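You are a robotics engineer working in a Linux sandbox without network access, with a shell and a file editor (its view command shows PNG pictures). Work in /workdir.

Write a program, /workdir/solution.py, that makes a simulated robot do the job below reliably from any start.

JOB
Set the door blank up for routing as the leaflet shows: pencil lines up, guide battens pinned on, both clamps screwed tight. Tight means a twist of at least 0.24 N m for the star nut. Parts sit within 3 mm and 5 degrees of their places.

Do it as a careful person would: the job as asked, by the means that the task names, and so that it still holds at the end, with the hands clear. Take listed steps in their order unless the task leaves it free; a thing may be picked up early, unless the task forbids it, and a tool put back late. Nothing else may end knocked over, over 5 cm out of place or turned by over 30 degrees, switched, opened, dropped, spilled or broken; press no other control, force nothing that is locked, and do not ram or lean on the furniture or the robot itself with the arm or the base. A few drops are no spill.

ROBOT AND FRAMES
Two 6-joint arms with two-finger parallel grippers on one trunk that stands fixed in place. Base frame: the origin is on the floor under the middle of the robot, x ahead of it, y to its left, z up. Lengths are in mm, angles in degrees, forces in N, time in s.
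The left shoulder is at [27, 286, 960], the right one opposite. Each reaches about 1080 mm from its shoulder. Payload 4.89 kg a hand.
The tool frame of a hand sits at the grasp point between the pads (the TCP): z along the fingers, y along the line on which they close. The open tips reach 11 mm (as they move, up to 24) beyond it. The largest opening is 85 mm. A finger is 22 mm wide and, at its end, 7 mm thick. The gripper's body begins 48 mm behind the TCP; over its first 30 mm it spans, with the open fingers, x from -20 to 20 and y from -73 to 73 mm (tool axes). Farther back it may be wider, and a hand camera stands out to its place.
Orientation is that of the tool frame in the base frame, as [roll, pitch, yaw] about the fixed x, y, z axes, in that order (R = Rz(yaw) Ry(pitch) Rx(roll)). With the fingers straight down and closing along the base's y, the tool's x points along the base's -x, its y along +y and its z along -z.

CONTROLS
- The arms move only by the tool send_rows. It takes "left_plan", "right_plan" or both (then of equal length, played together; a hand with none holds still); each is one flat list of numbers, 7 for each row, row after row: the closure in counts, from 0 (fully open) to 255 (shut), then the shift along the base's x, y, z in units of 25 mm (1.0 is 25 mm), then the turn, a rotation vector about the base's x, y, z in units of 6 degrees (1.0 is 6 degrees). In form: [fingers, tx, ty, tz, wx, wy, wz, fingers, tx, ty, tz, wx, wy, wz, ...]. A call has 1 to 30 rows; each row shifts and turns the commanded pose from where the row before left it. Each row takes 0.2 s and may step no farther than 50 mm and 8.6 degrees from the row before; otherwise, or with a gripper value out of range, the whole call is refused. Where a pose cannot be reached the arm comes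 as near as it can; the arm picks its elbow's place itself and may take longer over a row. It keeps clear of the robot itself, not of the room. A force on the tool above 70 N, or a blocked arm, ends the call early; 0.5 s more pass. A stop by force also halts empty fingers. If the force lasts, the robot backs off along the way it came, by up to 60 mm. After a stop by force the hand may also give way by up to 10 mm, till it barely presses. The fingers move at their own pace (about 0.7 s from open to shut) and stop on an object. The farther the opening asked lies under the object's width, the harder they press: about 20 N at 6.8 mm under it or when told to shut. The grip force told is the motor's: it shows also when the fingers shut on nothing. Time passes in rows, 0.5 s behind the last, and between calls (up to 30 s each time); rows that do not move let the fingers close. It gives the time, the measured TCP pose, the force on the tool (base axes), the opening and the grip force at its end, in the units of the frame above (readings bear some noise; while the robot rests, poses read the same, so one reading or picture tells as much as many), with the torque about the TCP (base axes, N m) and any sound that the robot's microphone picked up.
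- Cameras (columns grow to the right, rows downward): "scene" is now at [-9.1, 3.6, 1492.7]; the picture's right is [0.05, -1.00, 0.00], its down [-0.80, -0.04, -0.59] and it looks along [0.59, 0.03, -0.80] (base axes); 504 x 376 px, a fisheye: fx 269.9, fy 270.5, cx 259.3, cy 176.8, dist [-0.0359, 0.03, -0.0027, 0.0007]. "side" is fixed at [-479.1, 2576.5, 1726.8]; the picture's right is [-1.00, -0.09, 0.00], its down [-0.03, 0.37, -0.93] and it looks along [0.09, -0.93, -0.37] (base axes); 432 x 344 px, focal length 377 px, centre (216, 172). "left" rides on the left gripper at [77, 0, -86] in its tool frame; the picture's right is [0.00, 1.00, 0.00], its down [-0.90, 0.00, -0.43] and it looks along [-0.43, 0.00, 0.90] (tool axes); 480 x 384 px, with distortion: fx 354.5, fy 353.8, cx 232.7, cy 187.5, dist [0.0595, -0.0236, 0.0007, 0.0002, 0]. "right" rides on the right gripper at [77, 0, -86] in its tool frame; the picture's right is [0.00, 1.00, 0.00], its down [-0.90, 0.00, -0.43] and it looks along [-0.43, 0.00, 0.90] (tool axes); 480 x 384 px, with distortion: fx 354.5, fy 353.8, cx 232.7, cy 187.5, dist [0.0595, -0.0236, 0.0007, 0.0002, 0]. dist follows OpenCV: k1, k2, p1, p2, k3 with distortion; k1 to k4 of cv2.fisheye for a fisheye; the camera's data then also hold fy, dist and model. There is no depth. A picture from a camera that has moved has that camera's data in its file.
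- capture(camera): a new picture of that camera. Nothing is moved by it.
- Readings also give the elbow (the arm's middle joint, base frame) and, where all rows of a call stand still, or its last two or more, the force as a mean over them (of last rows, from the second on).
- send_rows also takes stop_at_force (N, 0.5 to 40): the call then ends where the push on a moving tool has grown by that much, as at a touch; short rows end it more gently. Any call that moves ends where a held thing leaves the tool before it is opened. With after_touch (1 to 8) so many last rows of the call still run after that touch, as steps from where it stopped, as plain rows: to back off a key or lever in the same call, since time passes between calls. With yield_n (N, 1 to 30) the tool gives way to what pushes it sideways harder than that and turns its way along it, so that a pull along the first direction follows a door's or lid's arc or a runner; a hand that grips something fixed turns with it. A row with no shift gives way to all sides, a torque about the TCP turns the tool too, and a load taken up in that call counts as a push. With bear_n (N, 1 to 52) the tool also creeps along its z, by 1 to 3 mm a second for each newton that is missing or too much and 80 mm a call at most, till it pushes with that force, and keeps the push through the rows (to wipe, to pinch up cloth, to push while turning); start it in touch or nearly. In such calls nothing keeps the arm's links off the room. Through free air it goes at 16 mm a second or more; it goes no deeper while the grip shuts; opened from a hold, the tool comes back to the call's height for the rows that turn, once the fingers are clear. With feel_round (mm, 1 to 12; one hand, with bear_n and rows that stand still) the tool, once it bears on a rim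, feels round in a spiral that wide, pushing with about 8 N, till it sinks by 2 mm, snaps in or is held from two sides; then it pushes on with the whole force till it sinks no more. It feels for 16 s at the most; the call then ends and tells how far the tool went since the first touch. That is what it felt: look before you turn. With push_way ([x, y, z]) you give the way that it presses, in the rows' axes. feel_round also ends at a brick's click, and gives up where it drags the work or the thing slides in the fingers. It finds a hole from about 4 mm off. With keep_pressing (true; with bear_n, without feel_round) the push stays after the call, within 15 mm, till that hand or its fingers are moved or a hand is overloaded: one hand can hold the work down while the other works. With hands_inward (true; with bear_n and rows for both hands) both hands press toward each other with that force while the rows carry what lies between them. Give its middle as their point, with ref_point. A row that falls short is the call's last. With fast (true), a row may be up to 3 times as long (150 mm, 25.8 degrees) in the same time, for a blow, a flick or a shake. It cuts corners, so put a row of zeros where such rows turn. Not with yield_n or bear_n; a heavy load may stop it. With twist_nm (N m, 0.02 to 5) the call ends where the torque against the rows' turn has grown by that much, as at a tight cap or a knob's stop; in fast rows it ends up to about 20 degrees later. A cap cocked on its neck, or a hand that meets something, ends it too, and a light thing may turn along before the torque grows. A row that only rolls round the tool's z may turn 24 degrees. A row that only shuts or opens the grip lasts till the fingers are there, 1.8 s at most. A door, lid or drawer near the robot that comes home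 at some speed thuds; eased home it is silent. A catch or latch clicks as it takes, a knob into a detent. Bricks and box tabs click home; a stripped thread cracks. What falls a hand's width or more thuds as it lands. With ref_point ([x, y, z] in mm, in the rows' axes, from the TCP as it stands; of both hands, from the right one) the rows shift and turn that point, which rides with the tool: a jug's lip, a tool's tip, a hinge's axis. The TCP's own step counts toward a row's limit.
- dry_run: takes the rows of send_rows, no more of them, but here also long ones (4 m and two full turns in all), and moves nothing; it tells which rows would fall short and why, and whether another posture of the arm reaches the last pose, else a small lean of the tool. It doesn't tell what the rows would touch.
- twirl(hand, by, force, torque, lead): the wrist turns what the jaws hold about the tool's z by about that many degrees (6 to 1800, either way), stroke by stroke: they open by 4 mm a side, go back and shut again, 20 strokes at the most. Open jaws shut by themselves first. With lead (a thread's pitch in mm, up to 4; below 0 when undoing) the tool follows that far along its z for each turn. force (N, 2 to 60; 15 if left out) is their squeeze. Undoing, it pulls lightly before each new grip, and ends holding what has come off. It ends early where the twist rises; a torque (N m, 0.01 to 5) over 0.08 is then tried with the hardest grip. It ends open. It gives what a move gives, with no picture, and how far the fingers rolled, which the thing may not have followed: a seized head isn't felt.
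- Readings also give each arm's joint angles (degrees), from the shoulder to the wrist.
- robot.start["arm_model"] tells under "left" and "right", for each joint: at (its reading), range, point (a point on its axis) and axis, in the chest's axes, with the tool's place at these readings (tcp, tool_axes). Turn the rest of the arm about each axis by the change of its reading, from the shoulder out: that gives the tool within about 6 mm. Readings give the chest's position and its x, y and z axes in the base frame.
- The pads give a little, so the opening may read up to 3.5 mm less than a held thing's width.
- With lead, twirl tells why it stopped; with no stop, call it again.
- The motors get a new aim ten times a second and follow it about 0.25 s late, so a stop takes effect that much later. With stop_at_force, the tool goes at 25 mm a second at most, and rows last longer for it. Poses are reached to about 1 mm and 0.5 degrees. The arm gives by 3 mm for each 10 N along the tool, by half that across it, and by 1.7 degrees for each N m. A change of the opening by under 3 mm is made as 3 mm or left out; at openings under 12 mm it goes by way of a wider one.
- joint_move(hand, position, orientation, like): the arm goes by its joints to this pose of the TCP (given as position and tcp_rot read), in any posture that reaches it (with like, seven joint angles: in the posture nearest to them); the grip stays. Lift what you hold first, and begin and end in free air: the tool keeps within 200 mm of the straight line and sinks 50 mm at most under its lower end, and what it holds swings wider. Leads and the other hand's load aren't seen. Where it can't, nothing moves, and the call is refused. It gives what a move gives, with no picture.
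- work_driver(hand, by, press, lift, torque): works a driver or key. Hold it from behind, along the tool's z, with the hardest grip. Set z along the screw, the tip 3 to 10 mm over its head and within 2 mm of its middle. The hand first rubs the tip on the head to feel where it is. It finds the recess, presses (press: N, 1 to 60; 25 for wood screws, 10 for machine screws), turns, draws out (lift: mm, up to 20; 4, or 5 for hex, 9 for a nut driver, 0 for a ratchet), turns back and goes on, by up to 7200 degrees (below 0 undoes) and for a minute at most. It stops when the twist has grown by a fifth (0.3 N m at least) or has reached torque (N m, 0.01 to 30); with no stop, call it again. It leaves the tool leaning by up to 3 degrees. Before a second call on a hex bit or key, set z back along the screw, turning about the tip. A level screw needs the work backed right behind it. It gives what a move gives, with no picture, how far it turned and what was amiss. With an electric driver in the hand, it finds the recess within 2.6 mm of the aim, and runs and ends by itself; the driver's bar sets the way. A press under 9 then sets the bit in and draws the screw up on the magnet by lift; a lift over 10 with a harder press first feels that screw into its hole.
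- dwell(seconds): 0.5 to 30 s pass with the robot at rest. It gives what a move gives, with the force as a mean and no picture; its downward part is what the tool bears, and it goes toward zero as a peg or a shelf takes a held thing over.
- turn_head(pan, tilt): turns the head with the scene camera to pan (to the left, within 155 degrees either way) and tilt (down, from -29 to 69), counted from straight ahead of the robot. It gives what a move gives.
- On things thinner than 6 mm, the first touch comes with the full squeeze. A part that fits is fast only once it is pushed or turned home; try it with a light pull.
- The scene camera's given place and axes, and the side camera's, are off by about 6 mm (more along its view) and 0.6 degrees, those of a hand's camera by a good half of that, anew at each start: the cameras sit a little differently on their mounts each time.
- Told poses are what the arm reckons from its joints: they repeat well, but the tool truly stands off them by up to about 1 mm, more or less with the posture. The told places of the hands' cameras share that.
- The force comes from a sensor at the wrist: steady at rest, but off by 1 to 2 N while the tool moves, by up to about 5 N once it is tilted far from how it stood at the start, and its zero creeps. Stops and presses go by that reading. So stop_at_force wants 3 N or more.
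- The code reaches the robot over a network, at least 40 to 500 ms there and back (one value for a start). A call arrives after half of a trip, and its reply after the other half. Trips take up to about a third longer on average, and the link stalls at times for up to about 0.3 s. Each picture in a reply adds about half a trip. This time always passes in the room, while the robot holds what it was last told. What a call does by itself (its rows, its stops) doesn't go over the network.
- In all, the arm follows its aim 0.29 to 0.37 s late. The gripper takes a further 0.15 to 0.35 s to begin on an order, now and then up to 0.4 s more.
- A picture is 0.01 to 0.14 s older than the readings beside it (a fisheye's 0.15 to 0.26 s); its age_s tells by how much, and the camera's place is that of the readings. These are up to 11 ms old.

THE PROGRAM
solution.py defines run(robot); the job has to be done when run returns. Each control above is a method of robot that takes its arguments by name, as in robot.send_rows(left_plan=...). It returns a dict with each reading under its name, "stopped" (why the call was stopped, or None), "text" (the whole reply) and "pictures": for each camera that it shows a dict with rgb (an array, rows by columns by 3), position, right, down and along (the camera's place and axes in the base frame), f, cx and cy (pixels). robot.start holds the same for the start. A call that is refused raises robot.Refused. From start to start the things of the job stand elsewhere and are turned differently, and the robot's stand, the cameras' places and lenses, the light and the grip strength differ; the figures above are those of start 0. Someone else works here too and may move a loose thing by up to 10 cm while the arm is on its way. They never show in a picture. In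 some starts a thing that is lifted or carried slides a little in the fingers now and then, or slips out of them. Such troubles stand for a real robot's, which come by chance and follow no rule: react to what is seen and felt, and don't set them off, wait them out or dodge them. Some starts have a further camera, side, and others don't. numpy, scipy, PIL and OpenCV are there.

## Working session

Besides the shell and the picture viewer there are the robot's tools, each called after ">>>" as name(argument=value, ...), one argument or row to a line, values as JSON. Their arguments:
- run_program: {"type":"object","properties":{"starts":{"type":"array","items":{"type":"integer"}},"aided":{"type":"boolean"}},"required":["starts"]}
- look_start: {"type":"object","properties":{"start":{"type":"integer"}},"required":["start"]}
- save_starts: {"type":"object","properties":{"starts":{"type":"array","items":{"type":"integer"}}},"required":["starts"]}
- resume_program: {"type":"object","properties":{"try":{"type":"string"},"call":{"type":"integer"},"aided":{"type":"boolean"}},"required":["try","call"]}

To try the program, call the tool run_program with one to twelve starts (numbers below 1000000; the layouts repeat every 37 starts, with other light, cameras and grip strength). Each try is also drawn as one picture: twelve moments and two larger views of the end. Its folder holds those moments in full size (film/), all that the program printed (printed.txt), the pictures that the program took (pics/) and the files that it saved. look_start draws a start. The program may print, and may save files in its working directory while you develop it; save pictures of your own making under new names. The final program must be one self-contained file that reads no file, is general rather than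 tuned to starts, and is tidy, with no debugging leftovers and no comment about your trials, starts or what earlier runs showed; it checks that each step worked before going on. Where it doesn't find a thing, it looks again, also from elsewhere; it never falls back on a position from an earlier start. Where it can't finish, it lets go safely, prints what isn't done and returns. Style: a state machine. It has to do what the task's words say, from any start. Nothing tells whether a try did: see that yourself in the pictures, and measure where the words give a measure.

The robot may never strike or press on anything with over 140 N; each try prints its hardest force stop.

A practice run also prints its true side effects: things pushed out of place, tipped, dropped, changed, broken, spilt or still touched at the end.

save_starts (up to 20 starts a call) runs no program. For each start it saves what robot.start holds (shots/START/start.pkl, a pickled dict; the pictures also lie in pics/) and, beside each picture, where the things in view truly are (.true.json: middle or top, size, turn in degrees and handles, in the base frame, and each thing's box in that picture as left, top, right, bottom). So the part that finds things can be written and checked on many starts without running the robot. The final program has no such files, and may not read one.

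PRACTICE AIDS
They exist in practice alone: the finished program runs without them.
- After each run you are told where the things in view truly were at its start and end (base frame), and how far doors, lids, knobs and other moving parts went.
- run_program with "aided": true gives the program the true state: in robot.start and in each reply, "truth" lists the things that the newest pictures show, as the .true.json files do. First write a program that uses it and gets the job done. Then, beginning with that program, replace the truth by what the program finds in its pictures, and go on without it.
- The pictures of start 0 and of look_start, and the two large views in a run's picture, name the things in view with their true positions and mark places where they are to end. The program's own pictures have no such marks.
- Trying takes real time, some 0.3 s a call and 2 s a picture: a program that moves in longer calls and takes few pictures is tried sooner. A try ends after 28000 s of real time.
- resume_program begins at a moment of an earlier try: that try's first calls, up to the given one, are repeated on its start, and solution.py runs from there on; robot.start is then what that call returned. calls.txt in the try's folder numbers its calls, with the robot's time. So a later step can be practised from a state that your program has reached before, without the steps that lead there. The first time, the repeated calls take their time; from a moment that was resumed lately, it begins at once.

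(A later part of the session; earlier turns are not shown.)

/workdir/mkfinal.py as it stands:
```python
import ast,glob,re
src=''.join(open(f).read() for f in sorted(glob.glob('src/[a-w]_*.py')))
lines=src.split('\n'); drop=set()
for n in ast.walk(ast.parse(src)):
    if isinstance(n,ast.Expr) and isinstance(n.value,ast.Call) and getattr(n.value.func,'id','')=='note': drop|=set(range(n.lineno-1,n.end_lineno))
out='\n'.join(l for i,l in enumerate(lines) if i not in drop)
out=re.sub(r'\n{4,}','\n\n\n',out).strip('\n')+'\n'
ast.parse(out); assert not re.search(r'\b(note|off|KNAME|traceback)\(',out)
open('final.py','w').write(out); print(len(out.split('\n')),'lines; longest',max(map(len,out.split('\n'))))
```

```bash
cd /workdir && grep -n "def flat_fits" -A45 src/f_find.py; grep -n "def rectangles" -A50 src/*.py | head -90
```

```text
104:def flat_fits(kind, views, bench):
105-    """The things of a kind that lie on the table (the door: on its rest) besides the known, the best first."""
106-    level, known, fits, found = bench.table + (REST.size[2] if kind is DOOR else 0), bench.models(), [], []
107-    merit = lambda fit: fit.support + 0.1 * (fit.kind is kind)
108-    for outline in (kind, *(posture for posture in kind.postures if posture.size[1] < kind.size[1])):
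109-        if sum(fit.support > 0.85 for fit in fits) < bench.missing(kind):
110-            mosaic = Mosaic(views, level + 0.7 * outline.size[2], known)
111-            for x, y, yaw in rectangles(mosaic, outline, kind.count + 2, bench.on_table(mosaic.points)):
112-                place = flat(x, y, level, yaw)
113-                near = nearest_views(views, place.p)
114-                best = max((fit_at(posture, place, near, known, ON_TABLE) for posture in kind.postures), key=merit)
115-                if best.support > rival_support(best, near, known) + 0.03:
116-                    fits.append(best)
117-    for fit in sorted(fits, key=merit, reverse=True):
118-        if (fit.support > (0.55 if fit.kind is kind else 0.7) and colour_share(fit, views, known)[0] > 0.3
119-                and all(norm(fit.pose.p - other.pose.p) > 12 for other in found)):
120-            found.append(fit)
121-    return found
122-
123-
124-def pin_pose(head, yaw, rise):
125-    """A pin with its head's middle here and its shank rising by so many degrees."""
126-    return Pose(head, turn("z", yaw) @ turn("y", 90 + rise)) * Pose((0, 0, -7))
127-
128-
129-def lying_pin_fits(head, views, bench):
130-    """Fits of a pin that lies on its head here, for the directions in which a shank stands out most."""
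131-    poses = [pin_pose(head, yaw, 0) for yaw in range(0, 360, 6)]
132-    lines = np.array([[pose(SHANK + (0, y, 0)) for y in (-5.5, 0, 5.5)] for pose in poses])
133-    contrast = np.zeros(len(poses))
134-    for view in views:
135-        pixels = view.project(lines)
136-        left, middle, right = np.moveaxis(sample(view.tone, pixels), 1, 0)
137-        contrast += (np.minimum(norm(middle - left), norm(middle - right)).clip(0, 0.5) * view.shows(pixels).all(1)).mean(1)
138-    peaks = (contrast >= np.maximum(np.roll(contrast, 1), np.roll(contrast, -1))) & (contrast > 0.7 * contrast.max())
139-    fits = []
140-    for i in [i for i in np.argsort(-contrast) if peaks[i] and contrast[i] > 0.07 * len(views)][:3]:
141-        propped = [pin_pose(head, 6 * i, rise) for rise in range(0, 52, 2)]
142-        free = ~bench.fills(np.array([pose(SHANK) for pose in propped]) - 3 * UP).any(1)
143-        fits += [fit_pose(PIN.shape, propped[k], views, PIN_AT_REST, bench.models(), 4.5, flat(*head))
144-                 for k in {0, free.argmax()}]
145-    return [(pose, support) for pose, support in fits if bench.fills(pose(SHANK)).mean() < 0.3]
146-
147-
148-def leans(pose, bench):
149-    """Whether a pin can stand like this: its tip on something, its head against something, and clear of both."""
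src/f_find.py:45:def rectangles(mosaic, kind, limit, within=True):
src/f_find.py-46-    """Places (x, y, yaw) where a patch of the kind's size and colour stands free, the best first."""
src/f_find.py-47-    both = np.dstack([mosaic.share(kind.colour) * within, mosaic.seen]).astype(np.float32)
src/f_find.py-48-    if both[..., 0].sum() < 0.4 * kind.size[0] * kind.size[1] / CELL ** 2:
src/f_find.py-49-        return []
src/f_find.py-50-    length, width = (max(1, int(s / CELL) - 3) for s in kind.size[:2])
src/f_find.py-51-    ends, sides = (int(s / 2 / CELL) + 3 for s in kind.size[:2])
src/f_find.py-52-    side, found = int(np.hypot(*both.shape[:2])), []
src/f_find.py-53-    for yaw in np.arange(0, min(kind.period, 180), np.clip(500 / kind.size[0], 2, 15)):
src/f_find.py-54-        spin = turn("z", yaw)[:2, :2]
src/f_find.py-55-        shift = np.array(both.shape[:2]) / 2 - spin @ (side / 2, side / 2)
src/f_find.py-56-        turned = cv2.warpAffine(both, np.c_[spin[::-1, ::-1], shift[::-1]], (side, side), flags=cv2.WARP_INVERSE_MAP)
src/f_find.py-57-        filled, seen = cv2.split(cv2.blur(turned, (width, length)))
src/f_find.py-58-        across, along = cv2.blur(turned[..., 0], (width, 2)), cv2.blur(turned[..., 0], (2, length))
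src/f_find.py-59-        border = (np.maximum(np.roll(across, ends, 0), np.roll(across, -ends, 0))
src/f_find.py-60-                  + np.maximum(np.roll(along, sides, 1), np.roll(along, -sides, 1)))
src/f_find.py-61-        score = (filled / np.maximum(seen, 0.55) - 0.4 * border + 0.2 * (seen - 1)).astype(np.float32)
src/f_find.py-62-        for _ in range(limit):
src/f_find.py-63-            _, best, _, (column, row) = cv2.minMaxLoc(score)
src/f_find.py-64-            if best < 0.45:
src/f_find.py-65-                break
src/f_find.py-66-            found.append((best, *mosaic.place(spin @ (row, column) + shift), yaw))
src/f_find.py-67-            score[max(0, row - ends):row + ends, max(0, column - sides):column + sides] = 0
src/f_find.py-68-    kept = []
src/f_find.py-69-    for _, x, y, yaw in sorted(found, reverse=True):
src/f_find.py-70-        if not any((np.abs(flat(a, b, 0, c).local((x, y, 0))[:2]) < kind.size[:2] * 0.6).all() for a, b, c in kept):
src/f_find.py-71-            kept.append((x, y, yaw))
src/f_find.py-72-    return kept[:limit]
src/f_find.py-73-
src/f_find.py-74-
src/f_find.py-75-def nearest_views(views, point, count=3):
src/f_find.py-76-    """Those views that show the point best."""
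src/f_find.py-77-    showing = [v for v in views if v.inside(v.project(point), -40)]
src/f_find.py-78-    return sorted(showing, key=lambda v: norm(v.project(point) - (v.width / 2, v.height * 0.4)))[:count]
src/f_find.py-79-
src/f_find.py-80-
src/f_find.py-81-def ranked(things):
src/f_find.py-82-    return sorted(things, key=lambda thing: -thing.support)
src/f_find.py-83-
src/f_find.py-84-
src/f_find.py-85-def fit_at(kind, place, views, known, spread):
src/f_find.py-86-    """The best fit of a kind among the ways in which it may rest on a place."""
src/f_find.py-87-    poses = [place * rest for rest in kind.rests]
src/f_find.py-88-    fits = [fit_pose(kind.shape, pose, views, spread, known, 7.0, place) for pose in poses[:4]]
src/f_find.py-89-    if max(support for _, support in fits) < 0.75:
src/f_find.py-90-        poses = sorted(poses[4:], key=lambda pose: -sum(Trace(view, kind.shape, pose, reach=3).clearness for view in views))
src/f_find.py-91-        fits += [fit_pose(kind.shape, pose, views, spread, known, 7.0, place) for pose in poses[:16]]
src/f_find.py-92-    return Thing(kind, *max(fits, key=lambda fit: fit[1]))
src/f_find.py-93-
src/f_find.py-94-
src/f_find.py-95-def rival_support(fit, views, known):
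```

```bash
cd /workdir && grep -n "def slat_grips" -A32 src/g_plan.py; python3 mkfinal.py && cmp final.py solution.py && echo same && python3 -c "import ast;ast.parse(open('solution.py').read())" && cp -r src src_bak_043
```

```text
76:def slat_grips(kind):
77-    """Across a strip, batten or bar, anywhere along it."""
78-    length, width, height = kind.size
79-    least, most = {LONG: 38, SHORT: 5}.get(kind, 0), length / 2 + (3 if kind.period == 180 else -30)
80-    offsets = [offset for offset in least + 12 * np.arange(-15, 15) if abs(offset) < most]
81-    skews = (0, 7, -7, 13, -13) + (19, -19) * (kind.proper in (LONG, SHORT))
82-    return [Grip(kind, -offset, 0, max(1.8, height - 23), (yaw, tilt, skew), width, cost + (offset / (length / 4)) ** 2,
83-                 kind in ORDER and skew == 0 and -25 < tilt < 35 and least <= offset < min(least + 38, length / 2 - 12))
84-            for offset in offsets for yaw in range(0, kind.period, 180) for tilt, cost in TILTS for skew in skews]
85-
86-
87-def righting_grips(kind):
88-    """Grips that leave the wrist enough swing to turn a fallen part back."""
89-    length, width, height = kind.size
90-    if kind.proper is NUT:
91-        return [Grip(kind, -8, 0, 1.0, (0, -62, 0), 34.8, 0, True)]
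92-    if height > width:
93-        return [Grip(kind, x * length, 0, height - 11, (yaw, tilt, 0), width, cost + 4 * abs(x), True)
94-                for x in (0, 0.15, -0.15) for yaw in (0, 180) for tilt, cost in TILTS if abs(tilt) < 20]
95-    return [Grip(kind, length / 2 - 38, 0, 1.8, (0, -50, 0), width, 0, True)]
96-
97-
98-@lru_cache(maxsize=None)
99-def grips(kind):
100-    """All grips for a kind, the best first."""
101-    if kind is DOOR:
102-        found = [Grip(kind, 0, 0, 2.0, (90, tilt, 0), 28, cost, True, ((14.5, 0),)) for tilt, cost in TILTS if abs(tilt) < 25]
103-    elif kind.proper is NUT:
104-        found = [Grip(kind, 0, 0, max(2.0, 7 - abs(tilt) / 5) if kind is NUT else 1.5, (0, tilt, 0), 34.8, cost,
105-                      kind is NUT and tilt == 0) for tilt, cost in TILTS]
106-    else:
107-        found = pin_grips() if kind is PIN else slat_grips(kind)
108-    return sorted(found + ([] if kind in ORDER else righting_grips(kind)), key=lambda grip: grip.cost)
2184 lines; longest 130
same
```

>>> run_program(
  starts=[248,249,250,251,252,253,254,255,256,257,258,259],
)

```text
start 248: the program ran to its end; ended at 1668 s after 703 calls; force stops 0; side effects: none; picture: runs/044_start248/film.png
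truly, at the start (base frame, mm): door blank middle [878.0, 272.0, 768.0], turned 0.0 degrees; guide pin middle [710.0, 432.0, 747.0], turned -126.0 degrees; guide pin middle [729.0, 318.0, 759.0], turned -37.0 degrees; guide pin middle [641.0, 263.0, 747.0], turned -15.0 degrees; guide pin middle [768.0, 428.0, 747.0], turned -19.0 degrees; backing strip middle [670.0, 98.0, 749.0], turned -79.0 degrees; long guide batten middle [856.0, -276.0, 748.0], turned -5.0 degrees; short guide batten middle [849.0, -388.0, 748.0], turned -89.0 degrees; clamp bar middle [830.0, -540.0, 746.0], turned -151.0 degrees; backing strip middle [683.0, -175.0, 749.0], turned -87.0 degrees; long guide batten middle [846.0, -333.0, 748.0], turned -4.0 degrees; clamp bar middle [647.0, -509.0, 746.0], turned -12.0 degrees; star nut middle [756.0, -461.0, 750.0], turned 168.0 degrees; star nut middle [680.0, -435.0, 750.0], turned 29.0 degrees; guide pin block middle [705.0, 320.0, 751.0], turned -92.0 degrees
truly, at the end (base frame, mm): door blank middle [840.0, -40.0, 779.0], turned 90.0 degrees; guide pin middle [913.0, 68.0, 795.0], turned 56.0 degrees; guide pin middle [767.0, 68.0, 795.0], turned 147.0 degrees; guide pin middle [913.0, -148.0, 795.0], turned 71.0 degrees; backing strip middle [897.0, -41.0, 764.0], turned 90.0 degrees; long guide batten middle [767.0, -40.0, 793.0], turned 90.0 degrees; short guide batten middle [840.0, -148.0, 793.0], turned -90.0 degrees; clamp bar middle [840.0, -187.0, 807.0], turned 90.0 degrees; backing strip middle [783.0, -40.0, 764.0], turned -90.0 degrees; long guide batten middle [913.0, -40.0, 793.0], turned 90.0 degrees; short guide batten middle [841.0, 68.0, 793.0], turned 90.0 degrees; clamp bar middle [840.0, 106.0, 807.0],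 turned 90.0 degrees; star nut middle [840.0, 106.0, 823.0], turned -171.0 degrees; star nut middle [840.0, -186.0, 823.0], turned 18.0 degrees
truly, parts that move: green box right inner wall turns from 90 (shut) to 0 (open) degrees: 0 at the start, 0 to 0 on the way, 0 at the end

start 249: the program ran to its end; ended at 1526 s after 571 calls; force stops 0; side effects: none; picture: runs/044_start249/film.png
truly, at the start (base frame, mm): door blank middle [871.0, 289.0, 768.0], turned -2.0 degrees; guide pin middle [847.0, 166.0, 747.0], turned -102.0 degrees; guide pin middle [728.0, 433.0, 747.0], turned 83.0 degrees; guide pin middle [743.0, 483.0, 747.0], turned 66.0 degrees; guide pin middle [707.0, 356.0, 747.0], turned 36.0 degrees; backing strip middle [691.0, 90.0, 749.0], turned -88.0 degrees; long guide batten middle [842.0, -251.0, 748.0], turned -2.0 degrees; short guide batten middle [995.0, -450.0, 748.0], turned -120.0 degrees; clamp bar middle [698.0, -399.0, 746.0], turned -82.0 degrees; backing strip middle [664.0, -178.0, 749.0], turned -87.0 degrees; long guide batten middle [857.0, -317.0, 748.0], turned -3.0 degrees; short guide batten middle [728.0, -554.0, 748.0], turned -52.0 degrees; clamp bar middle [824.0, -408.0, 746.0], turned -91.0 degrees; star nut middle [605.0, -533.0, 750.0], turned 127.0 degrees; guide pin block middle [670.0, 315.0, 751.0], turned -90.0 degrees; blank rest middle [871.0, 289.0, 751.0], turned -2.0 degrees
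truly, at the end (base frame, mm): door blank middle [840.0, -40.0, 779.0], turned -90.0 degrees; guide pin middle [767.0, 68.0, 795.0], turned 57.0 degrees; guide pin middle [913.0, -148.0, 795.0], turned 64.0 degrees; guide pin middle [913.0, 68.0, 795.0], turned 79.0 degrees; guide pin middle [767.0, -149.0, 795.0], turned 11.0 degrees; backing strip middle [783.0, -40.0, 764.0], turned -90.0 degrees; long guide batten middle [767.0, -41.0, 793.0], turned 90.0 degrees; short guide batten middle [840.0, 67.0, 793.0], turned -90.0 degrees; clamp bar middle [840.0, 105.0, 807.0], turned 90.0 degrees; backing strip middle [897.0, -40.0, 764.0], turned -90.0 degrees; long guide batten middle [913.0, -41.0, 793.0], turned 90.0 degrees; short guide batten middle [840.0, -149.0, 793.0], turned 90.0 degrees; clamp bar middle [840.0, -187.0, 807.0], turned 90.0 degrees; star nut middle [840.0, 106.0, 823.0], turned 124.0 degrees; star nut middle [840.0, -186.0, 823.0], turned 134.0 degrees
truly, parts that move: green box right inner wall turns from 90 (shut) to 0 (open) degrees: 0 at the start, 0 to 0 on the way, 0 at the end; green box right outer wall turns from 90 (shut) to 0 (open) degrees: -0 at the start, -0 to -0 on the way, -0 at the end

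start 250: the program ran to its end; ended at 1249 s after 451 calls; force stops 0; side effects: none; picture: runs/044_start250/film.png
truly, at the start (base frame, mm): door blank middle [921.0, 315.0, 768.0], turned -16.0 degrees; guide pin middle [613.0, 170.0, 747.0], turned 173.0 degrees; guide pin middle [725.0, 44.0, 753.0], turned -112.0 degrees; guide pin middle [614.0, 266.0, 747.0], turned -46.0 degrees; guide pin middle [619.0, 36.0, 747.0], turned 44.0 degrees; backing strip middle [670.0, 95.0, 749.0], turned -90.0 degrees; long guide batten middle [987.0, -281.0, 748.0], turned 177.0 degrees; short guide batten middle [895.0, -388.0, 748.0], turned -90.0 degrees; clamp bar middle [706.0, -427.0, 746.0], turned -93.0 degrees; backing strip middle [647.0, -170.0, 749.0], turned -92.0 degrees; long guide batten middle [849.0, -332.0, 748.0], turned -3.0 degrees; short guide batten middle [1043.0, -462.0, 748.0], turned 24.0 degrees; clamp bar middle [790.0, -496.0, 746.0], turned -122.0 degrees; star nut middle [807.0, -260.0, 750.0], turned -118.0 degrees; star nut middle [651.0, -422.0, 750.0], turned 174.0 degrees; guide pin block middle [670.0, 315.0, 751.0], turned -90.0 degrees
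truly, at the end (base frame, mm): door blank middle [840.0, -40.0, 779.0], turned -90.0 degrees; guide pin middle [913.0, 68.0, 795.0], turned 78.0 degrees; guide pin middle [767.0, 68.0, 795.0], turned 98.0 degrees; guide pin middle [913.0, -148.0, 795.0], turned 82.0 degrees; backing strip middle [784.0, -40.0, 764.0], turned -90.0 degrees; long guide batten middle [767.0, -40.0, 793.0], turned -90.0 degrees; short guide batten middle [840.0, 68.0, 793.0], turned -90.0 degrees; clamp bar middle [840.0, -187.0, 807.0], turned 90.0 degrees; backing strip middle [896.0, -39.0, 764.0], turned -90.0 degrees; long guide batten middle [913.0, -39.0, 793.0], turned 90.0 degrees; short guide batten middle [840.0, -148.0, 793.0], turned 90.0 degrees; clamp bar middle [840.0, 105.0, 807.0], turned 90.0 degrees; star nut middle [840.0, -186.0, 823.0], turned 139.0 degrees; star nut middle [840.0, 106.0, 823.0], turned -179.0 degrees

start 251: the program ran to its end; ended at 138 s after 49 calls; force stops 0; side effects: none; picture: runs/044_start251/film.png
truly, at the start (base frame, mm): door blank middle [858.0, 271.0, 768.0], turned -2.0 degrees; guide pin middle [613.0, 261.0, 747.0], turned 116.0 degrees; guide pin middle [746.0, 436.0, 747.0], turned -43.0 degrees; guide pin middle [707.0, 337.0, 747.0], turned -34.0 degrees; guide pin middle [725.0, 94.0, 747.0], turned -153.0 degrees; backing strip middle [640.0, 90.0, 749.0], turned -98.0 degrees; long guide batten middle [843.0, -265.0, 748.0], turned 7.0 degrees; short guide batten middle [775.0, -557.0, 748.0], turned -59.0 degrees; clamp bar middle [615.0, -244.0, 746.0], turned -88.0 degrees; backing strip middle [670.0, -175.0, 749.0], turned -90.0 degrees; long guide batten middle [855.0, -334.0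, 748.0], turned 0.0 degrees; short guide batten middle [774.0, -407.0, 748.0], turned -79.0 degrees; clamp bar middle [903.0, -533.0, 746.0], turned 59.0 degrees; star nut middle [698.0, -342.0, 750.0], turned -77.0 degrees; star nut middle [624.0, -533.0, 750.0], turned 131.0 degrees; guide pin block middle [670.0, 315.0, 751.0], turned -90.0 degrees
truly, at the end (base frame, mm): door blank middle [858.0, 271.0, 768.0], turned -2.0 degrees; guide pin middle [707.0, 337.0, 747.0], turned -34.0 degrees; guide pin middle [725.0, 94.0, 747.0], turned -153.0 degrees; backing strip middle [640.0, 90.0, 749.0], turned -98.0 degrees; long guide batten middle [843.0, -265.0, 748.0], turned 7.0 degrees; short guide batten middle [775.0, -557.0, 748.0], turned -59.0 degrees; clamp bar middle [615.0, -244.0, 746.0], turned -88.0 degrees; backing strip middle [670.0, -175.0, 749.0], turned -90.0 degrees; long guide batten middle [855.0, -334.0, 748.0], turned 0.0 degrees; short guide batten middle [774.0, -407.0, 748.0], turned -79.0 degrees; star nut middle [624.0, -533.0, 750.0], turned 131.0 degrees
Gave up: there was no way to park the right arm
Not done: 2 x backing strip
Not done: 1 x door blank
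Not done: 2 x long batten
Not done: 2 x short batten
Not done: 4 x guide pin
Not done: 2 x clamp bar
Not done: 2 x star nut
Not done: the pencil lines were not seen on the door's upper face

start 252: the program ran to its end; ended at 1310 s after 477 calls; force stops 0; side effects: none; picture: runs/044_start252/film.png
truly, at the start (base frame, mm): door blank middle [860.0, 236.0, 768.0], turned -16.0 degrees; guide pin middle [736.0, 410.0, 747.0], turned -91.0 degrees; guide pin middle [951.0, 390.0, 747.0], turned -100.0 degrees; guide pin middle [634.0, 385.0, 747.0], turned 17.0 degrees; guide pin middle [725.0, 82.0, 747.0], turned 10.0 degrees; backing strip middle [654.0, 94.0, 749.0], turned -94.0 degrees; long guide batten middle [883.0, -262.0, 748.0], turned 11.0 degrees; short guide batten middle [986.0, -407.0, 748.0], turned -83.0 degrees; clamp bar middle [761.0, -502.0, 746.0], turned 24.0 degrees; backing strip middle [671.0, -230.0, 749.0], turned -98.0 degrees; long guide batten middle [877.0, -337.0, 748.0], turned 0.0 degrees; short guide batten middle [842.0, -471.0, 748.0], turned 175.0 degrees; clamp bar middle [693.0, -396.0, 746.0], turned 14.0 degrees; star nut middle [627.0, -463.0, 750.0], turned -145.0 degrees; guide pin block middle [670.0, 315.0, 751.0], turned -90.0 degrees; blank rest middle [860.0, 236.0, 751.0], turned -16.0 degrees
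truly, at the end (base frame, mm): door blank middle [840.0, -40.0, 779.0], turned -90.0 degrees; guide pin middle [913.0, -148.0, 795.0], turned 79.0 degrees; guide pin middle [914.0, 68.0, 795.0], turned 91.0 degrees; guide pin middle [767.0, 68.0, 795.0], turned 77.0 degrees; backing strip middle [896.0, -40.0, 764.0], turned -90.0 degrees; long guide batten middle [767.0, -40.0, 793.0], turned 90.0 degrees; short guide batten middle [840.0, 68.0, 793.0], turned -90.0 degrees; clamp bar middle [840.0, -187.0, 807.0], turned 90.0 degrees; backing strip middle [783.0, -41.0, 764.0], turned -90.0 degrees; long guide batten middle [913.0, -40.0, 793.0], turned 90.0 degrees; short guide batten middle [840.0, -148.0, 793.0], turned -90.0 degrees; clamp bar middle [840.0, 105.0, 807.0], turned 90.0 degrees; star nut middle [840.0, 106.0, 823.0], turned -109.0 degrees; star nut middle [840.0, -186.0, 823.0], turned 17.0 degrees
truly, parts that move: green box right inner wall turns from 90 (shut) to 0 (open) degrees: 0 at the start, 0 to 0 on the way, 0 at the end

start 253: the program ran to its end; ended at 1286 s after 510 calls; force stops 0; side effects: none; picture: runs/044_start253/film.png
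truly, at the start (base frame, mm): door blank middle [896.0, 302.0, 768.0], turned 10.0 degrees; guide pin middle [881.0, 165.0, 747.0], turned -92.0 degrees; guide pin middle [724.0, 337.0, 747.0], turned -139.0 degrees; guide pin middle [612.0, 256.0, 747.0], turned 43.0 degrees; guide pin middle [953.0, 100.0, 747.0], turned 160.0 degrees; backing strip middle [649.0, 90.0, 749.0], turned -93.0 degrees; long guide batten middle [912.0, -537.0, 748.0], turned 1.0 degrees; short guide batten middle [890.0, -388.0, 748.0], turned -90.0 degrees; clamp bar middle [703.0, -511.0, 746.0], turned 121.0 degrees; backing strip middle [674.0, -240.0, 749.0], turned -94.0 degrees; long guide batten middle [927.0, -324.0, 748.0], turned 177.0 degrees; short guide batten middle [883.0, -470.0, 748.0], turned -97.0 degrees; clamp bar middle [763.0, -450.0, 746.0], turned -88.0 degrees; star nut middle [759.0, -339.0, 750.0], turned -69.0 degrees; star nut middle [629.0, -494.0, 750.0], turned -120.0 degrees; guide pin block middle [670.0, 315.0, 751.0], turned -90.0 degrees
truly, at the end (base frame, mm): door blank middle [840.0, -40.0, 779.0], turned 90.0 degrees; guide pin middle [913.0, 68.0, 795.0], turned 78.0 degrees; guide pin middle [913.0, -148.0, 795.0], turned 89.0 degrees; guide pin middle [767.0, 68.0, 795.0], turned 58.0 degrees; backing strip middle [897.0, -40.0, 764.0], turned -90.0 degrees; long guide batten middle [766.0, -40.0, 793.0], turned 90.0 degrees; short guide batten middle [840.0, -148.0, 793.0], turned -90.0 degrees; clamp bar middle [840.0, 105.0, 807.0], turned -90.0 degrees; backing strip middle [783.0, -39.0, 764.0], turned -90.0 degrees; long guide batten middle [913.0, -40.0, 793.0], turned -90.0 degrees; short guide batten middle [840.0,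 68.0, 793.0], turned -90.0 degrees; clamp bar middle [840.0, -185.0, 807.0], turned 90.0 degrees; star nut middle [840.0, 106.0, 823.0], turned -50.0 degrees; star nut middle [840.0, -186.0, 823.0], turned -154.0 degrees

start 254: the program ran to its end; ended at 1241 s after 471 calls; force stops 0; side effects: none; picture: runs/044_start254/film.png
truly, at the start (base frame, mm): door blank middle [865.0, 264.0, 768.0], turned -5.0 degrees; guide pin middle [782.0, 472.0, 747.0], turned 60.0 degrees; guide pin middle [744.0, 405.0, 747.0], turned 110.0 degrees; guide pin middle [612.0, 322.0, 747.0], turned -42.0 degrees; guide pin middle [713.0, 468.0, 747.0], turned 91.0 degrees; backing strip middle [661.0, 108.0, 749.0], turned -90.0 degrees; long guide batten middle [852.0, -291.0, 748.0], turned 2.0 degrees; short guide batten middle [798.0, -559.0, 748.0], turned -83.0 degrees; clamp bar middle [667.0, -441.0, 746.0], turned 12.0 degrees; backing strip middle [674.0, -186.0, 749.0], turned -83.0 degrees; long guide batten middle [855.0, -334.0, 748.0], turned 0.0 degrees; short guide batten middle [1001.0, -476.0, 748.0], turned 35.0 degrees; clamp bar middle [742.0, -413.0, 746.0], turned -85.0 degrees; star nut middle [651.0, -368.0, 750.0], turned -139.0 degrees; star nut middle [797.0, -412.0, 750.0], turned 35.0 degrees; guide pin block middle [670.0, 315.0, 751.0], turned -90.0 degrees
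truly, at the end (base frame, mm): door blank middle [841.0, -41.0, 779.0], turned -90.0 degrees; guide pin middle [767.0, 67.0, 795.0], turned 37.0 degrees; guide pin middle [767.0, -148.0, 795.0], turned 37.0 degrees; guide pin middle [913.0, 67.0, 795.0], turned 83.0 degrees; guide pin middle [913.0, -149.0, 795.0], turned 72.0 degrees; backing strip middle [897.0, -41.0, 764.0], turned 90.0 degrees; long guide batten middle [767.0, -41.0, 793.0], turned 90.0 degrees; short guide batten middle [841.0, -149.0, 793.0], turned 90.0 degrees; clamp bar middle [840.0, 105.0, 807.0], turned 90.0 degrees; backing strip middle [783.0, -40.0, 764.0], turned -90.0 degrees; long guide batten middle [914.0, -40.0, 793.0], turned 90.0 degrees; short guide batten middle [840.0, 67.0, 793.0], turned 90.0 degrees; clamp bar middle [840.0, -187.0, 807.0], turned 90.0 degrees; star nut middle [840.0, 106.0, 823.0], turned -103.0 degrees; star nut middle [840.0, -186.0, 823.0], turned 31.0 degrees
truly, parts that move: green box right inner wall turns from 90 (shut) to 0 (open) degrees: 0 at the start, 0 to 0 on the way, 0 at the end

start 255: the program ran to its end; ended at 1240 s after 487 calls; force stops 0; side effects: none; picture: runs/044_start255/film.png
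truly, at the start (base frame, mm): door blank middle [958.0, 294.0, 768.0], turned 12.0 degrees; guide pin middle [732.0, 443.0, 747.0], turned 106.0 degrees; guide pin middle [693.0, 327.0, 747.0], turned -143.0 degrees; guide pin middle [672.0, 413.0, 747.0], turned -53.0 degrees; guide pin middle [635.0, -69.0, 747.0], turned -99.0 degrees; backing strip middle [659.0, 103.0, 749.0], turned -81.0 degrees; long guide batten middle [904.0, -271.0, 748.0], turned 5.0 degrees; short guide batten middle [895.0, -388.0, 748.0], turned -90.0 degrees; clamp bar middle [703.0, -542.0, 746.0], turned -30.0 degrees; backing strip middle [651.0, -229.0, 749.0], turned -105.0 degrees; long guide batten middle [898.0, -332.0, 748.0], turned 0.0 degrees; short guide batten middle [1060.0, -494.0, 748.0], turned 164.0 degrees; clamp bar middle [830.0, -462.0, 746.0], turned -114.0 degrees; star nut middle [742.0, -344.0, 750.0], turned 96.0 degrees; star nut middle [718.0, -440.0, 750.0], turned 144.0 degrees; guide pin block middle [757.0, 247.0, 751.0], turned -103.0 degrees
truly, at the end (base frame, mm): door blank middle [839.0, -40.0, 779.0], turned 90.0 degrees; guide pin middle [767.0, 68.0, 795.0], turned 83.0 degrees; guide pin middle [913.0, -149.0, 795.0], turned -58.0 degrees; guide pin middle [913.0, 67.0, 795.0], turned 103.0 degrees; backing strip middle [783.0, -40.0, 764.0], turned -90.0 degrees; long guide batten middle [767.0, -41.0, 793.0], turned 90.0 degrees; short guide batten middle [840.0, 67.0, 793.0], turned -90.0 degrees; clamp bar middle [840.0, 105.0, 807.0], turned 90.0 degrees; backing strip middle [897.0, -40.0, 764.0], turned -90.0 degrees; long guide batten middle [913.0, -41.0, 793.0], turned 90.0 degrees; short guide batten middle [840.0,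 -149.0, 793.0], turned -90.0 degrees; clamp bar middle [841.0, -187.0, 807.0], turned -90.0 degrees; star nut middle [840.0, 106.0, 823.0], turned 131.0 degrees; star nut middle [840.0, -186.0, 823.0], turned 138.0 degrees
truly, parts that move: green box right inner wall turns from 90 (shut) to 0 (open) degrees: 0 at the start, 0 to 0 on the way, 0 at the end

start 256: the program ran to its end; ended at 1330 s after 445 calls; force stops 0; side effects: none; picture: runs/044_start256/film.png
truly, at the start (base frame, mm): door blank middle [931.0, 273.0, 768.0], turned 0.0 degrees; guide pin middle [759.0, 346.0, 747.0], turned -171.0 degrees; guide pin middle [789.0, 265.0, 747.0], turned 133.0 degrees; guide pin middle [671.0, 468.0, 747.0], turned -145.0 degrees; guide pin middle [830.0, 408.0, 747.0], turned -136.0 degrees; backing strip middle [674.0, 101.0, 749.0], turned -83.0 degrees; long guide batten middle [855.0, -280.0, 748.0], turned 0.0 degrees; short guide batten middle [910.0, -393.0, 748.0], turned -85.0 degrees; clamp bar middle [668.0, -472.0, 746.0], turned -49.0 degrees; backing strip middle [665.0, -176.0, 749.0], turned -80.0 degrees; long guide batten middle [835.0, -332.0, 748.0], turned -1.0 degrees; short guide batten middle [875.0, -520.0, 748.0], turned -166.0 degrees; clamp bar middle [761.0, -428.0, 746.0], turned -91.0 degrees; star nut middle [657.0, -367.0, 750.0], turned -164.0 degrees; star nut middle [746.0, -511.0, 750.0], turned 140.0 degrees; guide pin block middle [670.0, 315.0, 751.0], turned -90.0 degrees
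truly, at the end (base frame, mm): door blank middle [840.0, -40.0, 779.0], turned 90.0 degrees; guide pin middle [913.0, -148.0, 795.0], turned 76.0 degrees; guide pin middle [767.0, -149.0, 795.0], turned 55.0 degrees; guide pin middle [913.0, 68.0, 795.0], turned 70.0 degrees; guide pin middle [767.0, 68.0, 795.0], turned 67.0 degrees; backing strip middle [896.0, -40.0, 764.0], turned 90.0 degrees; long guide batten middle [913.0, -40.0, 793.0], turned 90.0 degrees; short guide batten middle [840.0, -148.0, 793.0], turned -90.0 degrees; clamp bar middle [840.0, 105.0, 807.0], turned 90.0 degrees; backing strip middle [784.0, -40.0, 764.0], turned -90.0 degrees; long guide batten middle [767.0, -40.0, 793.0], turned 90.0 degrees; short guide batten middle [840.0, 68.0, 793.0], turned -90.0 degrees; clamp bar middle [841.0, -187.0, 807.0], turned 90.0 degrees; star nut middle [840.0, 106.0, 823.0], turned -170.0 degrees; star nut middle [840.0, -186.0, 823.0], turned 138.0 degrees
truly, parts that move: green box right inner wall turns from 90 (shut) to 0 (open) degrees: 0 at the start, 0 to 0 on the way, 0 at the end

start 257: the program ran to its end; ended at 1463 s after 535 calls; force stops 0; side effects: none; picture: runs/044_start257/film.png
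truly, at the start (base frame, mm): door blank middle [866.0, 256.0, 768.0], turned 3.0 degrees; guide pin middle [755.0, 479.0, 747.0], turned 50.0 degrees; guide pin middle [630.0, 237.0, 747.0], turned 153.0 degrees; backing strip middle [659.0, 79.0, 749.0], turned -89.0 degrees; long guide batten middle [926.0, -270.0, 748.0], turned 5.0 degrees; short guide batten middle [886.0, -382.0, 748.0], turned -82.0 degrees; clamp bar middle [937.0, -561.0, 746.0], turned -10.0 degrees; backing strip middle [664.0, -176.0, 749.0], turned -89.0 degrees; long guide batten middle [832.0, -325.0, 748.0], turned -2.0 degrees; short guide batten middle [893.0, -489.0, 748.0], turned -98.0 degrees; clamp bar middle [767.0, -555.0, 746.0], turned -174.0 degrees; star nut middle [737.0, -489.0, 750.0], turned -7.0 degrees; star nut middle [700.0, -412.0, 750.0], turned 55.0 degrees; guide pin block middle [670.0, 315.0, 751.0], turned -90.0 degrees
truly, at the end (base frame, mm): door blank middle [840.0, -40.0, 779.0], turned 90.0 degrees; guide pin middle [913.0, -149.0, 795.0], turned 44.0 degrees; guide pin middle [914.0, 68.0, 795.0], turned 106.0 degrees; guide pin middle [767.0, 68.0, 795.0], turned -36.0 degrees; backing strip middle [897.0, -40.0, 764.0], turned -90.0 degrees; long guide batten middle [767.0, -40.0, 793.0], turned 90.0 degrees; short guide batten middle [840.0, -148.0, 793.0], turned -90.0 degrees; clamp bar middle [840.0, 105.0, 807.0], turned 90.0 degrees; backing strip middle [783.0, -41.0, 764.0], turned -90.0 degrees; long guide batten middle [914.0, -40.0, 793.0], turned 90.0 degrees; short guide batten middle [841.0, 68.0, 793.0], turned -90.0 degrees; clamp bar middle [839.0, -186.0, 807.0], turned -90.0 degrees; star nut middle [840.0, -186.0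, 823.0], turned -43.0 degrees; star nut middle [840.0, 106.0, 823.0], turned 69.0 degrees
truly, parts that move: green box right inner wall turns from 90 (shut) to 0 (open) degrees: 0 at the start, 0 to 0 on the way, 0 at the end

start 258: the program ran to its end; ended at 1667 s after 611 calls; force stops 0; side effects: none; picture: runs/044_start258/film.png
truly, at the start (base frame, mm): door blank middle [844.0, 287.0, 768.0], turned -3.0 degrees; guide pin middle [612.0, 326.0, 747.0], turned 126.0 degrees; guide pin middle [668.0, 501.0, 747.0], turned -143.0 degrees; guide pin middle [722.0, 160.0, 747.0], turned -179.0 degrees; guide pin middle [611.0, 250.0, 747.0], turned -1.0 degrees; backing strip middle [670.0, 145.0, 749.0], turned -90.0 degrees; long guide batten middle [972.0, -118.0, 748.0], turned 96.0 degrees; short guide batten middle [920.0, -473.0, 748.0], turned -91.0 degrees; clamp bar middle [732.0, -374.0, 746.0], turned -108.0 degrees; backing strip middle [672.0, -121.0, 749.0], turned -86.0 degrees; long guide batten middle [829.0, -290.0, 748.0], turned 0.0 degrees; short guide batten middle [893.0, -366.0, 748.0], turned 89.0 degrees; clamp bar middle [753.0, -500.0, 746.0], turned 152.0 degrees; star nut middle [629.0, -288.0, 750.0], turned 30.0 degrees; star nut middle [639.0, -405.0, 750.0], turned -20.0 degrees; guide pin block middle [670.0, 365.0, 751.0], turned -90.0 degrees
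truly, at the end (base frame, mm): door blank middle [840.0, 10.0, 779.0], turned -90.0 degrees; guide pin middle [767.0, 118.0, 795.0], turned 56.0 degrees; guide pin middle [913.0, 117.0, 795.0], turned 80.0 degrees; backing strip middle [783.0, 10.0, 764.0], turned -90.0 degrees; long guide batten middle [767.0, 10.0, 793.0], turned 90.0 degrees; short guide batten middle [840.0, -98.0, 793.0], turned -90.0 degrees; clamp bar middle [840.0, 155.0, 807.0], turned 90.0 degrees; backing strip middle [897.0, 9.0, 764.0], turned -90.0 degrees; long guide batten middle [913.0, 10.0, 793.0], turned 90.0 degrees; short guide batten middle [840.0, 118.0, 793.0], turned 90.0 degrees; clamp bar middle [840.0, -137.0, 807.0], turned -90.0 degrees; star nut middle [840.0, 156.0, 823.0], turned 5.0 degrees; star nut middle [840.0, -136.0, 823.0], turned -42.0 degrees
truly, parts that move: green box right inner wall turns from 90 (shut) to 0 (open) degrees: 0 at the start, 0 to 0 on the way, 0 at the end

start 259: the program ran to its end; ended at 185 s after 94 calls; force stops 0; side effects: none; picture: runs/044_start259/film.png
truly, at the start (base frame, mm): door blank middle [858.0, 323.0, 768.0], turned -5.0 degrees; guide pin middle [765.0, 483.0, 747.0], turned -157.0 degrees; guide pin middle [627.0, 273.0, 747.0], turned 13.0 degrees; guide pin middle [620.0, 96.0, 747.0], turned 32.0 degrees; guide pin middle [627.0, 343.0, 747.0], turned -170.0 degrees; backing strip middle [694.0, 86.0, 749.0], turned -84.0 degrees; long guide batten middle [910.0, -269.0, 748.0], turned -5.0 degrees; short guide batten middle [936.0, -402.0, 748.0], turned -90.0 degrees; clamp bar middle [992.0, -496.0, 746.0], turned 104.0 degrees; backing strip middle [675.0, -249.0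, 749.0], turned -87.0 degrees; long guide batten middle [846.0, -336.0, 748.0], turned -6.0 degrees; short guide batten middle [863.0, -536.0, 748.0], turned -163.0 degrees; clamp bar middle [671.0, -565.0, 746.0], turned -178.0 degrees; star nut middle [626.0, -415.0, 750.0], turned -157.0 degrees; star nut middle [734.0, -429.0, 750.0], turned -133.0 degrees; guide pin block middle [670.0, 315.0, 751.0], turned -90.0 degrees
truly, at the end (base frame, mm): door blank middle [858.0, 323.0, 768.0], turned -5.0 degrees; guide pin middle [627.0, 273.0, 747.0], turned 13.0 degrees; guide pin middle [620.0, 96.0, 747.0], turned 32.0 degrees; guide pin middle [627.0, 343.0, 747.0], turned -170.0 degrees; backing strip middle [694.0, 86.0, 749.0], turned -84.0 degrees; long guide batten middle [910.0, -269.0, 748.0], turned -5.0 degrees; short guide batten middle [936.0, -402.0, 748.0], turned -90.0 degrees; clamp bar middle [992.0, -496.0, 746.0], turned 104.0 degrees; backing strip middle [675.0, -249.0, 749.0], turned -87.0 degrees; long guide batten middle [846.0, -336.0, 748.0], turned -6.0 degrees; short guide batten middle [863.0, -536.0, 748.0], turned -163.0 degrees; clamp bar middle [671.0, -565.0, 746.0], turned -178.0 degrees; star nut middle [626.0, -415.0, 750.0], turned -157.0 degrees; star nut middle [734.0, -429.0, 750.0], turned -133.0 degrees
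Gave up: the jig was not found
Not done: 2 x backing strip
Not done: 1 x door blank
Not done: 2 x long batten
Not done: 2 x short batten
Not done: 4 x guide pin
Not done: 2 x clamp bar
Not done: 2 x star nut
Not done: the pencil lines were not seen on the door's upper face
```

```bash
cd /workdir && cat runs/044_start251/calls.txt | cut -c1-200 | tail -52; cat runs/044_start251/printed.txt; cat v/r0.txt v/r1.txt | wc -l; cat v/r0.txt v/r1.txt | grep -v "miss \[\] odd \[\] weak \[\]"
```

```text
1 2.8 s send_rows
2 5.7 s send_rows
3 6.1 s capture
4 8.4 s send_rows
5 8.8 s capture
6 11.5 s send_rows
7 11.9 s capture
8 14.6 s send_rows
9 15.0 s capture
10 18.3 s send_rows
11 18.8 s capture
12 22.1 s send_rows
13 25.2 s send_rows
14 25.6 s capture
15 27.9 s send_rows
16 28.3 s capture
17 30.9 s send_rows
18 31.4 s capture
19 34.1 s send_rows
20 34.5 s capture
21 46.4 s send_rows
22 46.9 s capture
23 51.2 s send_rows
24 51.6 s capture
25 57.9 s send_rows
26 58.4 s capture
27 64.1 s send_rows
28 68.3 s send_rows
29 68.7 s capture
30 73.0 s send_rows
31 73.4 s capture
32 77.6 s send_rows
33 77.9 s capture
34 108.6 s send_rows
35 111.3 s send_rows
36 113.8 s send_rows
37 115.9 s send_rows
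38 117.8 s send_rows
39 119.5 s send_rows
40 121.6 s send_rows
41 123.3 s send_rows
42 125.1 s send_rows
43 127.0 s send_rows
44 128.9 s send_rows
45 130.7 s send_rows
46 132.5 s send_rows
47 134.4 s send_rows
48 136.4 s send_rows
49 138.0 s send_rows
Gave up: there was no way to park the right arm
Not done: 2 x backing strip
Not done: 1 x door blank
Not done: 2 x long batten
Not done: 2 x short batten
Not done: 4 x guide pin
Not done: 2 x clamp bar
Not done: 2 x star nut
Not done: the pencil lines were not seen on the door's upper face
48
042_start243 miss ['door blank'] odd [] weak [] clutter 567 43s
038_start227 miss [] odd [] weak [('long batten', 0.7)] clutter 124 29s
runs/035_start221 EXC AttributeError("'NoneType' object has no attribute 'nudged'")
035_start219 miss ['short batten'] odd [] weak [] clutter 175 61s
033_start209 miss [] odd [] weak [('backing strip', 0.74)] clutter 125 43s
038_start232 miss [] odd [] weak [('backing strip', 0.72)] clutter 121 34s
038_start228 miss [] odd [] weak [('backing strip', 0.68)] clutter 124 34s
035_start216 miss [] odd [] weak [('backing strip', 0.75)] clutter 120 196s
```

```bash
cd /workdir && sed -n 1,260p src/h_job.py
```

```text
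# ---------------------------------------------------------------- the job

USUAL_TABLE_HEIGHT = 740.0
PARKED = {"left": hand_pose((440, 460, 1220)), "right": hand_pose((440, -370, 1220))}
SURVEY = {"right": ((700, -440), (930, -440), (930, -150), (700, -150)),
          "left": ((700, 440), (930, 440), (930, 150), (700, 150))}
PRESS_DOWN = [0.0, 0.0, -1.0]
PITCH, TIGHTENING_TORQUE = 1.25, 0.35
TRIES_PER_PART = 30

# A held part that stays this far over its seat has caught on something.
CAUGHT = {STRIP: 6.0, DOOR: 8.0, LONG: 7.0, SHORT: 4.5, PIN: 8.0, BAR: 5.0, NUT: 8.0}
# How far aside from its seat, and how far over it, a part may be seen and still count as seated.
ASIDE = defaultdict(lambda: 2.9, {LONG: 1.9})
PROUD = defaultdict(lambda: 5.0, {SHORT: 4.5, PIN: 3.5, NUT: 2.8})
# The share of its edges that has to match for a part to count as found.
FOUND = defaultdict(lambda: 0.8, {PIN: 0.53})


def misfit(kind, pose, place):
    """How far a part stands aside from a place, and how far over it, at the most."""
    points = np.array([(0, 0, -10), (0, 0, 14)]) if kind in (PIN, NUT) else kind.skin[kind.skin[:, 2] == 0]
    misses = [place.local(variant(points)) - points for variant in variants(kind, pose)]
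    return min((norm(miss[:, :2]).max(), miss[:, 2].max()) for miss in misses)


def hangs_upside_down(nut, place):
    """Whether a nut on its stud has its star lower than its hub would let it."""
    aside, over = misfit(NUT, nut, place)
    return aside < ASIDE[NUT] and over < -HUB / 2


class Setback(Exception):
    """A step has failed; the job goes on from a fresh plan."""


class Job:
    """A state machine: each state is a method that returns the next one."""

    def __init__(self, robot):
        self.robot = robot
        self.arms = {hand: Arm(robot, hand) for hand in HANDS}
        self.arm = self.arms["right"]
        links, hand = posture("right", self.arm.pose)[2], self.arm.pose(ANY_OPENING)
        self.bench = Bench(USUAL_TABLE_HEIGHT, min(links[:, 1].min() - LINK_RADIUS - 1, hand[:, 1].min() - 13))
        self.jigs = {}
        self.move = self.held = None
        self.tight = self.lines_up = False
        self.most_seated, self.tries, self.trouble = 0, 0, "too many tries"

    def run(self, state):
        endings = {self.give_up: self.park, self.park: self.report, self.report: None}
        while state:
            note(state.__name__)
            try:
                state = state()
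            except (Setback, self.robot.Refused, ValueError, cv2.error) as why:
                note("SETBACK", why, "" if isinstance(why, Setback) else traceback.format_exc()[-700:])
                self.tries, self.trouble = self.tries + 1, why
                state = endings.get(state, self.recover)
            if state and state not in endings and self.tries > TRIES_PER_PART:
                state = self.give_up

    # -------- moving and looking

    def use(self, hand):
        """Makes this the working arm, after parking the other."""
        for other in self.arms.values():
            parked = PARKED[other.hand].moved((0, max(0.0, self.bench.wall + 235 - PARKED[other.hand].p[1]), 0))
            if other.hand != hand and norm(other.pose.p - parked.p) > 30:
                self.arm = other
                if not self.travel(parked):
                    raise Setback("there was no way to park the %s arm" % other.hand)
        self.arm = self.arms[hand]
        self.bench.jig = self.jigs.get(hand, self.bench.jig)

    def travel(self, goal, opening=None):
        """Takes the working hand, with what it holds, to the goal by a free way; tells whether there was one."""
        arm, bench, carrying = self.arm, self.bench, self.held is not None
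        if opening is not None and opening < arm.opening - 3:
            arm.grip(opening)
        skin = ANY_OPENING if (opening or 0) > arm.opening + 3 else np.vstack(hand_skin(round(arm.opening)))
        if carrying:
            bench, skin = bench.without(self.move.thing), np.vstack([skin, self.held(self.move.thing.kind.skin)])
        relief = Relief(bench)
        way = relief.route(arm.hand, arm.pose, goal, skin)
        if way is None:
            note("no way", arm.pose, goal)
            return False
        arm.asked = arm.asked if opening is None else opening
        rows = relief.low_rows(arm.hand, way, skin) if carrying else rows_along(arm.hand, way, 48.0)
        if not arm.send(rows + [goal]):
            note(arm.reply["stopped"], off(arm.pose, goal), [l for l in arm.reply["text"].split("\n") if "out of reach" in l])
            raise Setback("the %s arm was stopped on its way" % arm.hand)
        if carrying:
            self.keep_hold()
        return True

    def withdraw(self):
        """Raises the hand until it could open wide."""
        arm, relief = self.arm, Relief(self.bench)
        way = [arm.pose]
        while len(way) < 8 and (len(way) < 3 or relief.gap(way[-1](ANY_OPENING), 8) < 9):
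            way.append(way[-1].raised(20))
        arm.go(way[2], drawn_in(arm.hand, way[-1]))

    def look_at(self, target, distance, wanted=None, **choice):
        """A view of the target by the working hand, as a list: empty where it finds no place to look from."""
        tools = vantages(self.arm.hand, Relief(self.bench), np.array(target, float), distance, **choice)
        for tool in itertools.islice((tool for tool in tools if not (wanted and self.bench.screens(wanted, tool))), 6):
            if self.travel(tool, 85.0):
                return [self.arm.look()]
        return []

    def look_round(self, target, distance):
        """Two views of the target from places apart."""
        yaw, aside = 0.5 * stance(self.arm.pose)[0], 0.2 * distance * turn("z", 135 + 70 * self.tries)[:, 0]
        return [view for side in SIGNS for view in self.look_at(target + side * aside, distance, yaw=yaw)]

    def scan(self):
        """Views of the whole table, from a little elsewhere after each setback."""
        views, shift = [], 45 * turn("z", 100 * self.tries)[:, 0] * bool(self.tries)
        for hand in ("right", "left"):
            self.use(hand)
            for x, y in SURVEY[hand]:
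                views += self.look_at(shift + (x, y, self.bench.table), 400.0)
            if not any(view.hand == hand for view in views):
                raise Setback("the %s hand found no place to look from" % hand)
        return views

    # -------- getting to know the bench

    def find_wall(self):
        """The table's right edge tells how far the right arm may go."""
        self.use("right")
        views = self.look_at((780, -520, self.bench.table), 480.0)
        edge = views and table_edge(views, self.bench.table, 1)
        if edge:
            self.bench.wall = min(self.bench.wall, edge - 10)
        return self.survey

    def survey(self):
        """Finds the jig, learns from it how each hand's camera sits, and maps the table."""
        bench, views, jigs = self.bench, self.scan(), {}
        bench.jig = find_jig(views, bench.table)
        if bench.jig is None:
            raise Setback("the jig was not found")
        for hand, side in (("left", 1), ("right", -1)):
            self.use(hand)
            own = [view for view in views if view.hand == hand]
            for yaw in (70, 0, -75):
                own += self.look_at(bench.jig((-20, side * 50, 15)), 300.0, yaw=side * yaw, yaws=(0, 10, -10))
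            self.arm.mount, jigs[hand], support = calibrate(own, bench.jig)
            note(hand, self.arm.mount.p - MOUNT.p, jigs[hand], support)
            if support < 0.7:
                raise Setback("the jig's edges don't match in the %s hand's pictures" % hand)
        bench.jig, bench.table = jigs["right"], np.mean([jig.p[2] for jig in jigs.values()]) - BOARD
        wall, bench.front = (table_edge(views, bench.table, axis) for axis in (1, 0))
        if wall is None or bench.front is None:
            raise Setback("the table's edges were not found")
        bench.wall, self.jigs = wall - 15, jigs
        self.take_stock(views)
        return self.choose

    def take_stock(self, views):
        for kinds in (FLAT_KINDS, (PIN,)):
            find_things(views, self.bench, kinds)
            map_clutter(views, self.bench)
        note(self.bench.table, self.bench.wall, self.bench.front, len(self.bench.things))

    def search(self):
        """Looks over the whole table again, and on the jig for the parts that are still missing."""
        bench, views = self.bench, self.scan()
        refresh(views, bench)
        self.take_stock(views)
        missing = [kind for kind in ORDER if bench.missing(kind) > 0]
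        views = self.look_round(bench.jig((0, 0, 30)), 420.0) if missing else []
        for kind in missing if views else ():
            found = locate(kind.postures, views, bench, bench.jig, 150.0)
            bench.things += [thing for thing in found[:1] if thing.support > FOUND[kind] - 0.08]
        kind = self.next_seat()[0]
        if not bench.loose(kind):
            self.tries += 6
            raise Setback("a %s was not found" % kind.name)
        return self.choose

    # -------- taking a part

    def next_seat(self, kinds=ORDER):
        filled = [thing.seat for thing in self.bench.things]
        return next(((kind, seat) for kind in kinds for seat in kind.seats if seat not in filled), (None, None))

    def plan(self, things):
        """Plans a move for one of these things; where there is none, they have to be looked for anew."""
        kind = things[0].kind.proper
        self.move = best_move(self.bench, things, self.next_seat([kind])[1], aside=kind is not self.next_seat()[0])
        if self.move is None:
            note("NO GRIP")
            self.bench.things = [thing for thing in self.bench.things if thing not in things]
            self.tries, self.trouble = self.tries + 3, "no grip was found for a " + kind.name
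        return self.move is not None

    def choose(self):
        seated = len(self.bench.things) - len(self.bench.loose())
        if seated > self.most_seated:
            self.most_seated, self.tries = seated, 0
        self.move, self.tight, self.tries = None, False, self.tries + 1
        kind, seat = self.next_seat()
        if kind is None:
            return self.park
        things = self.bench.over(kind, seat)[:1] or self.bench.loose(kind)
        if not things or not self.plan(things):
            return self.search
        note(self.move.hand, self.move.thing, KNAME[self.move.thing.kind].count("*"), stance(self.move.tool), "cost %.1f" % self.move.cost, self.move.seat)
        return self.approach

    def approach(self):
        """Looks at the thing from above, and once more from just over the grip, as it may have been moved."""
        bench, thing = self.bench, self.move.thing
        self.use(self.move.hand)
        views = self.look_at(thing.pose.p, 170.0 + 0.55 * thing.kind.size[0], thing, yaw=stance(self.move.tool)[0] * 0.6)
        count = len(bench.loose(thing.kind.proper))
        if views and thing in refresh(views, bench, thing):
            return self.check if len(bench.loose(thing.kind.proper)) < count else self.choose
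        if not self.plan([thing]):
            return self.search
        move = self.move
        self.use(move.hand)
        if not self.travel(move.tool.raised(HOVER), move.opening):
            raise Setback("there was no way to the " + thing.kind.name)
        kind, before = thing.kind, move.tool
        there = bench.screens(thing, self.arm.pose) or refit(thing, [self.arm.look()], bench)
        if not there or thing.kind is not kind or norm(move.tool.p - before.p) > 3:
            raise Setback("the %s has moved" % thing.kind.name)
        note(thing, move.tool.p - before.p, stance(move.tool), move.opening)
        return self.grasp if move.grip.width else self.shove

    def shove(self):
        """Sets the shut fingertips down behind the thing and pushes it along."""
        move, arm = self.move, self.arm
        arm.go(move.tool.raised(20))
        arm.go(move.tool, step=5.0, stop_at_force=4.0)
        note("at", off(arm.pose, move.tool), arm.force)
        if arm.pose.p[2] > move.tool.p[2] + 1.5:
            raise Setback("the fingers did not get behind the " + move.thing.kind.name)
        start, (shift, _) = arm.pose, move.shoved(move.distance + Shove.GAP)
        arm.go(move.tool.moved(shift), step=5.0, stop_at_force=10.0)
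        note("shoved", move.grip.family[1], move.grip.steer, move.distance, arm.reply["stopped"] is None, norm(arm.pose.p - start.p), arm.force)
        move.thing.pose = move.shoved(max(0.0, norm(arm.pose.p - start.p) - Shove.GAP))[1]
        self.bench.failed_grips[move.grip.family] += 1
        arm.go(arm.pose.moved(-3 * unit(shift)))
        self.withdraw()
        return self.choose

    def holding(self):
        width = self.move.grip.width
        return max(1.5, width - 4) < self.arm.opening < width + 4
```

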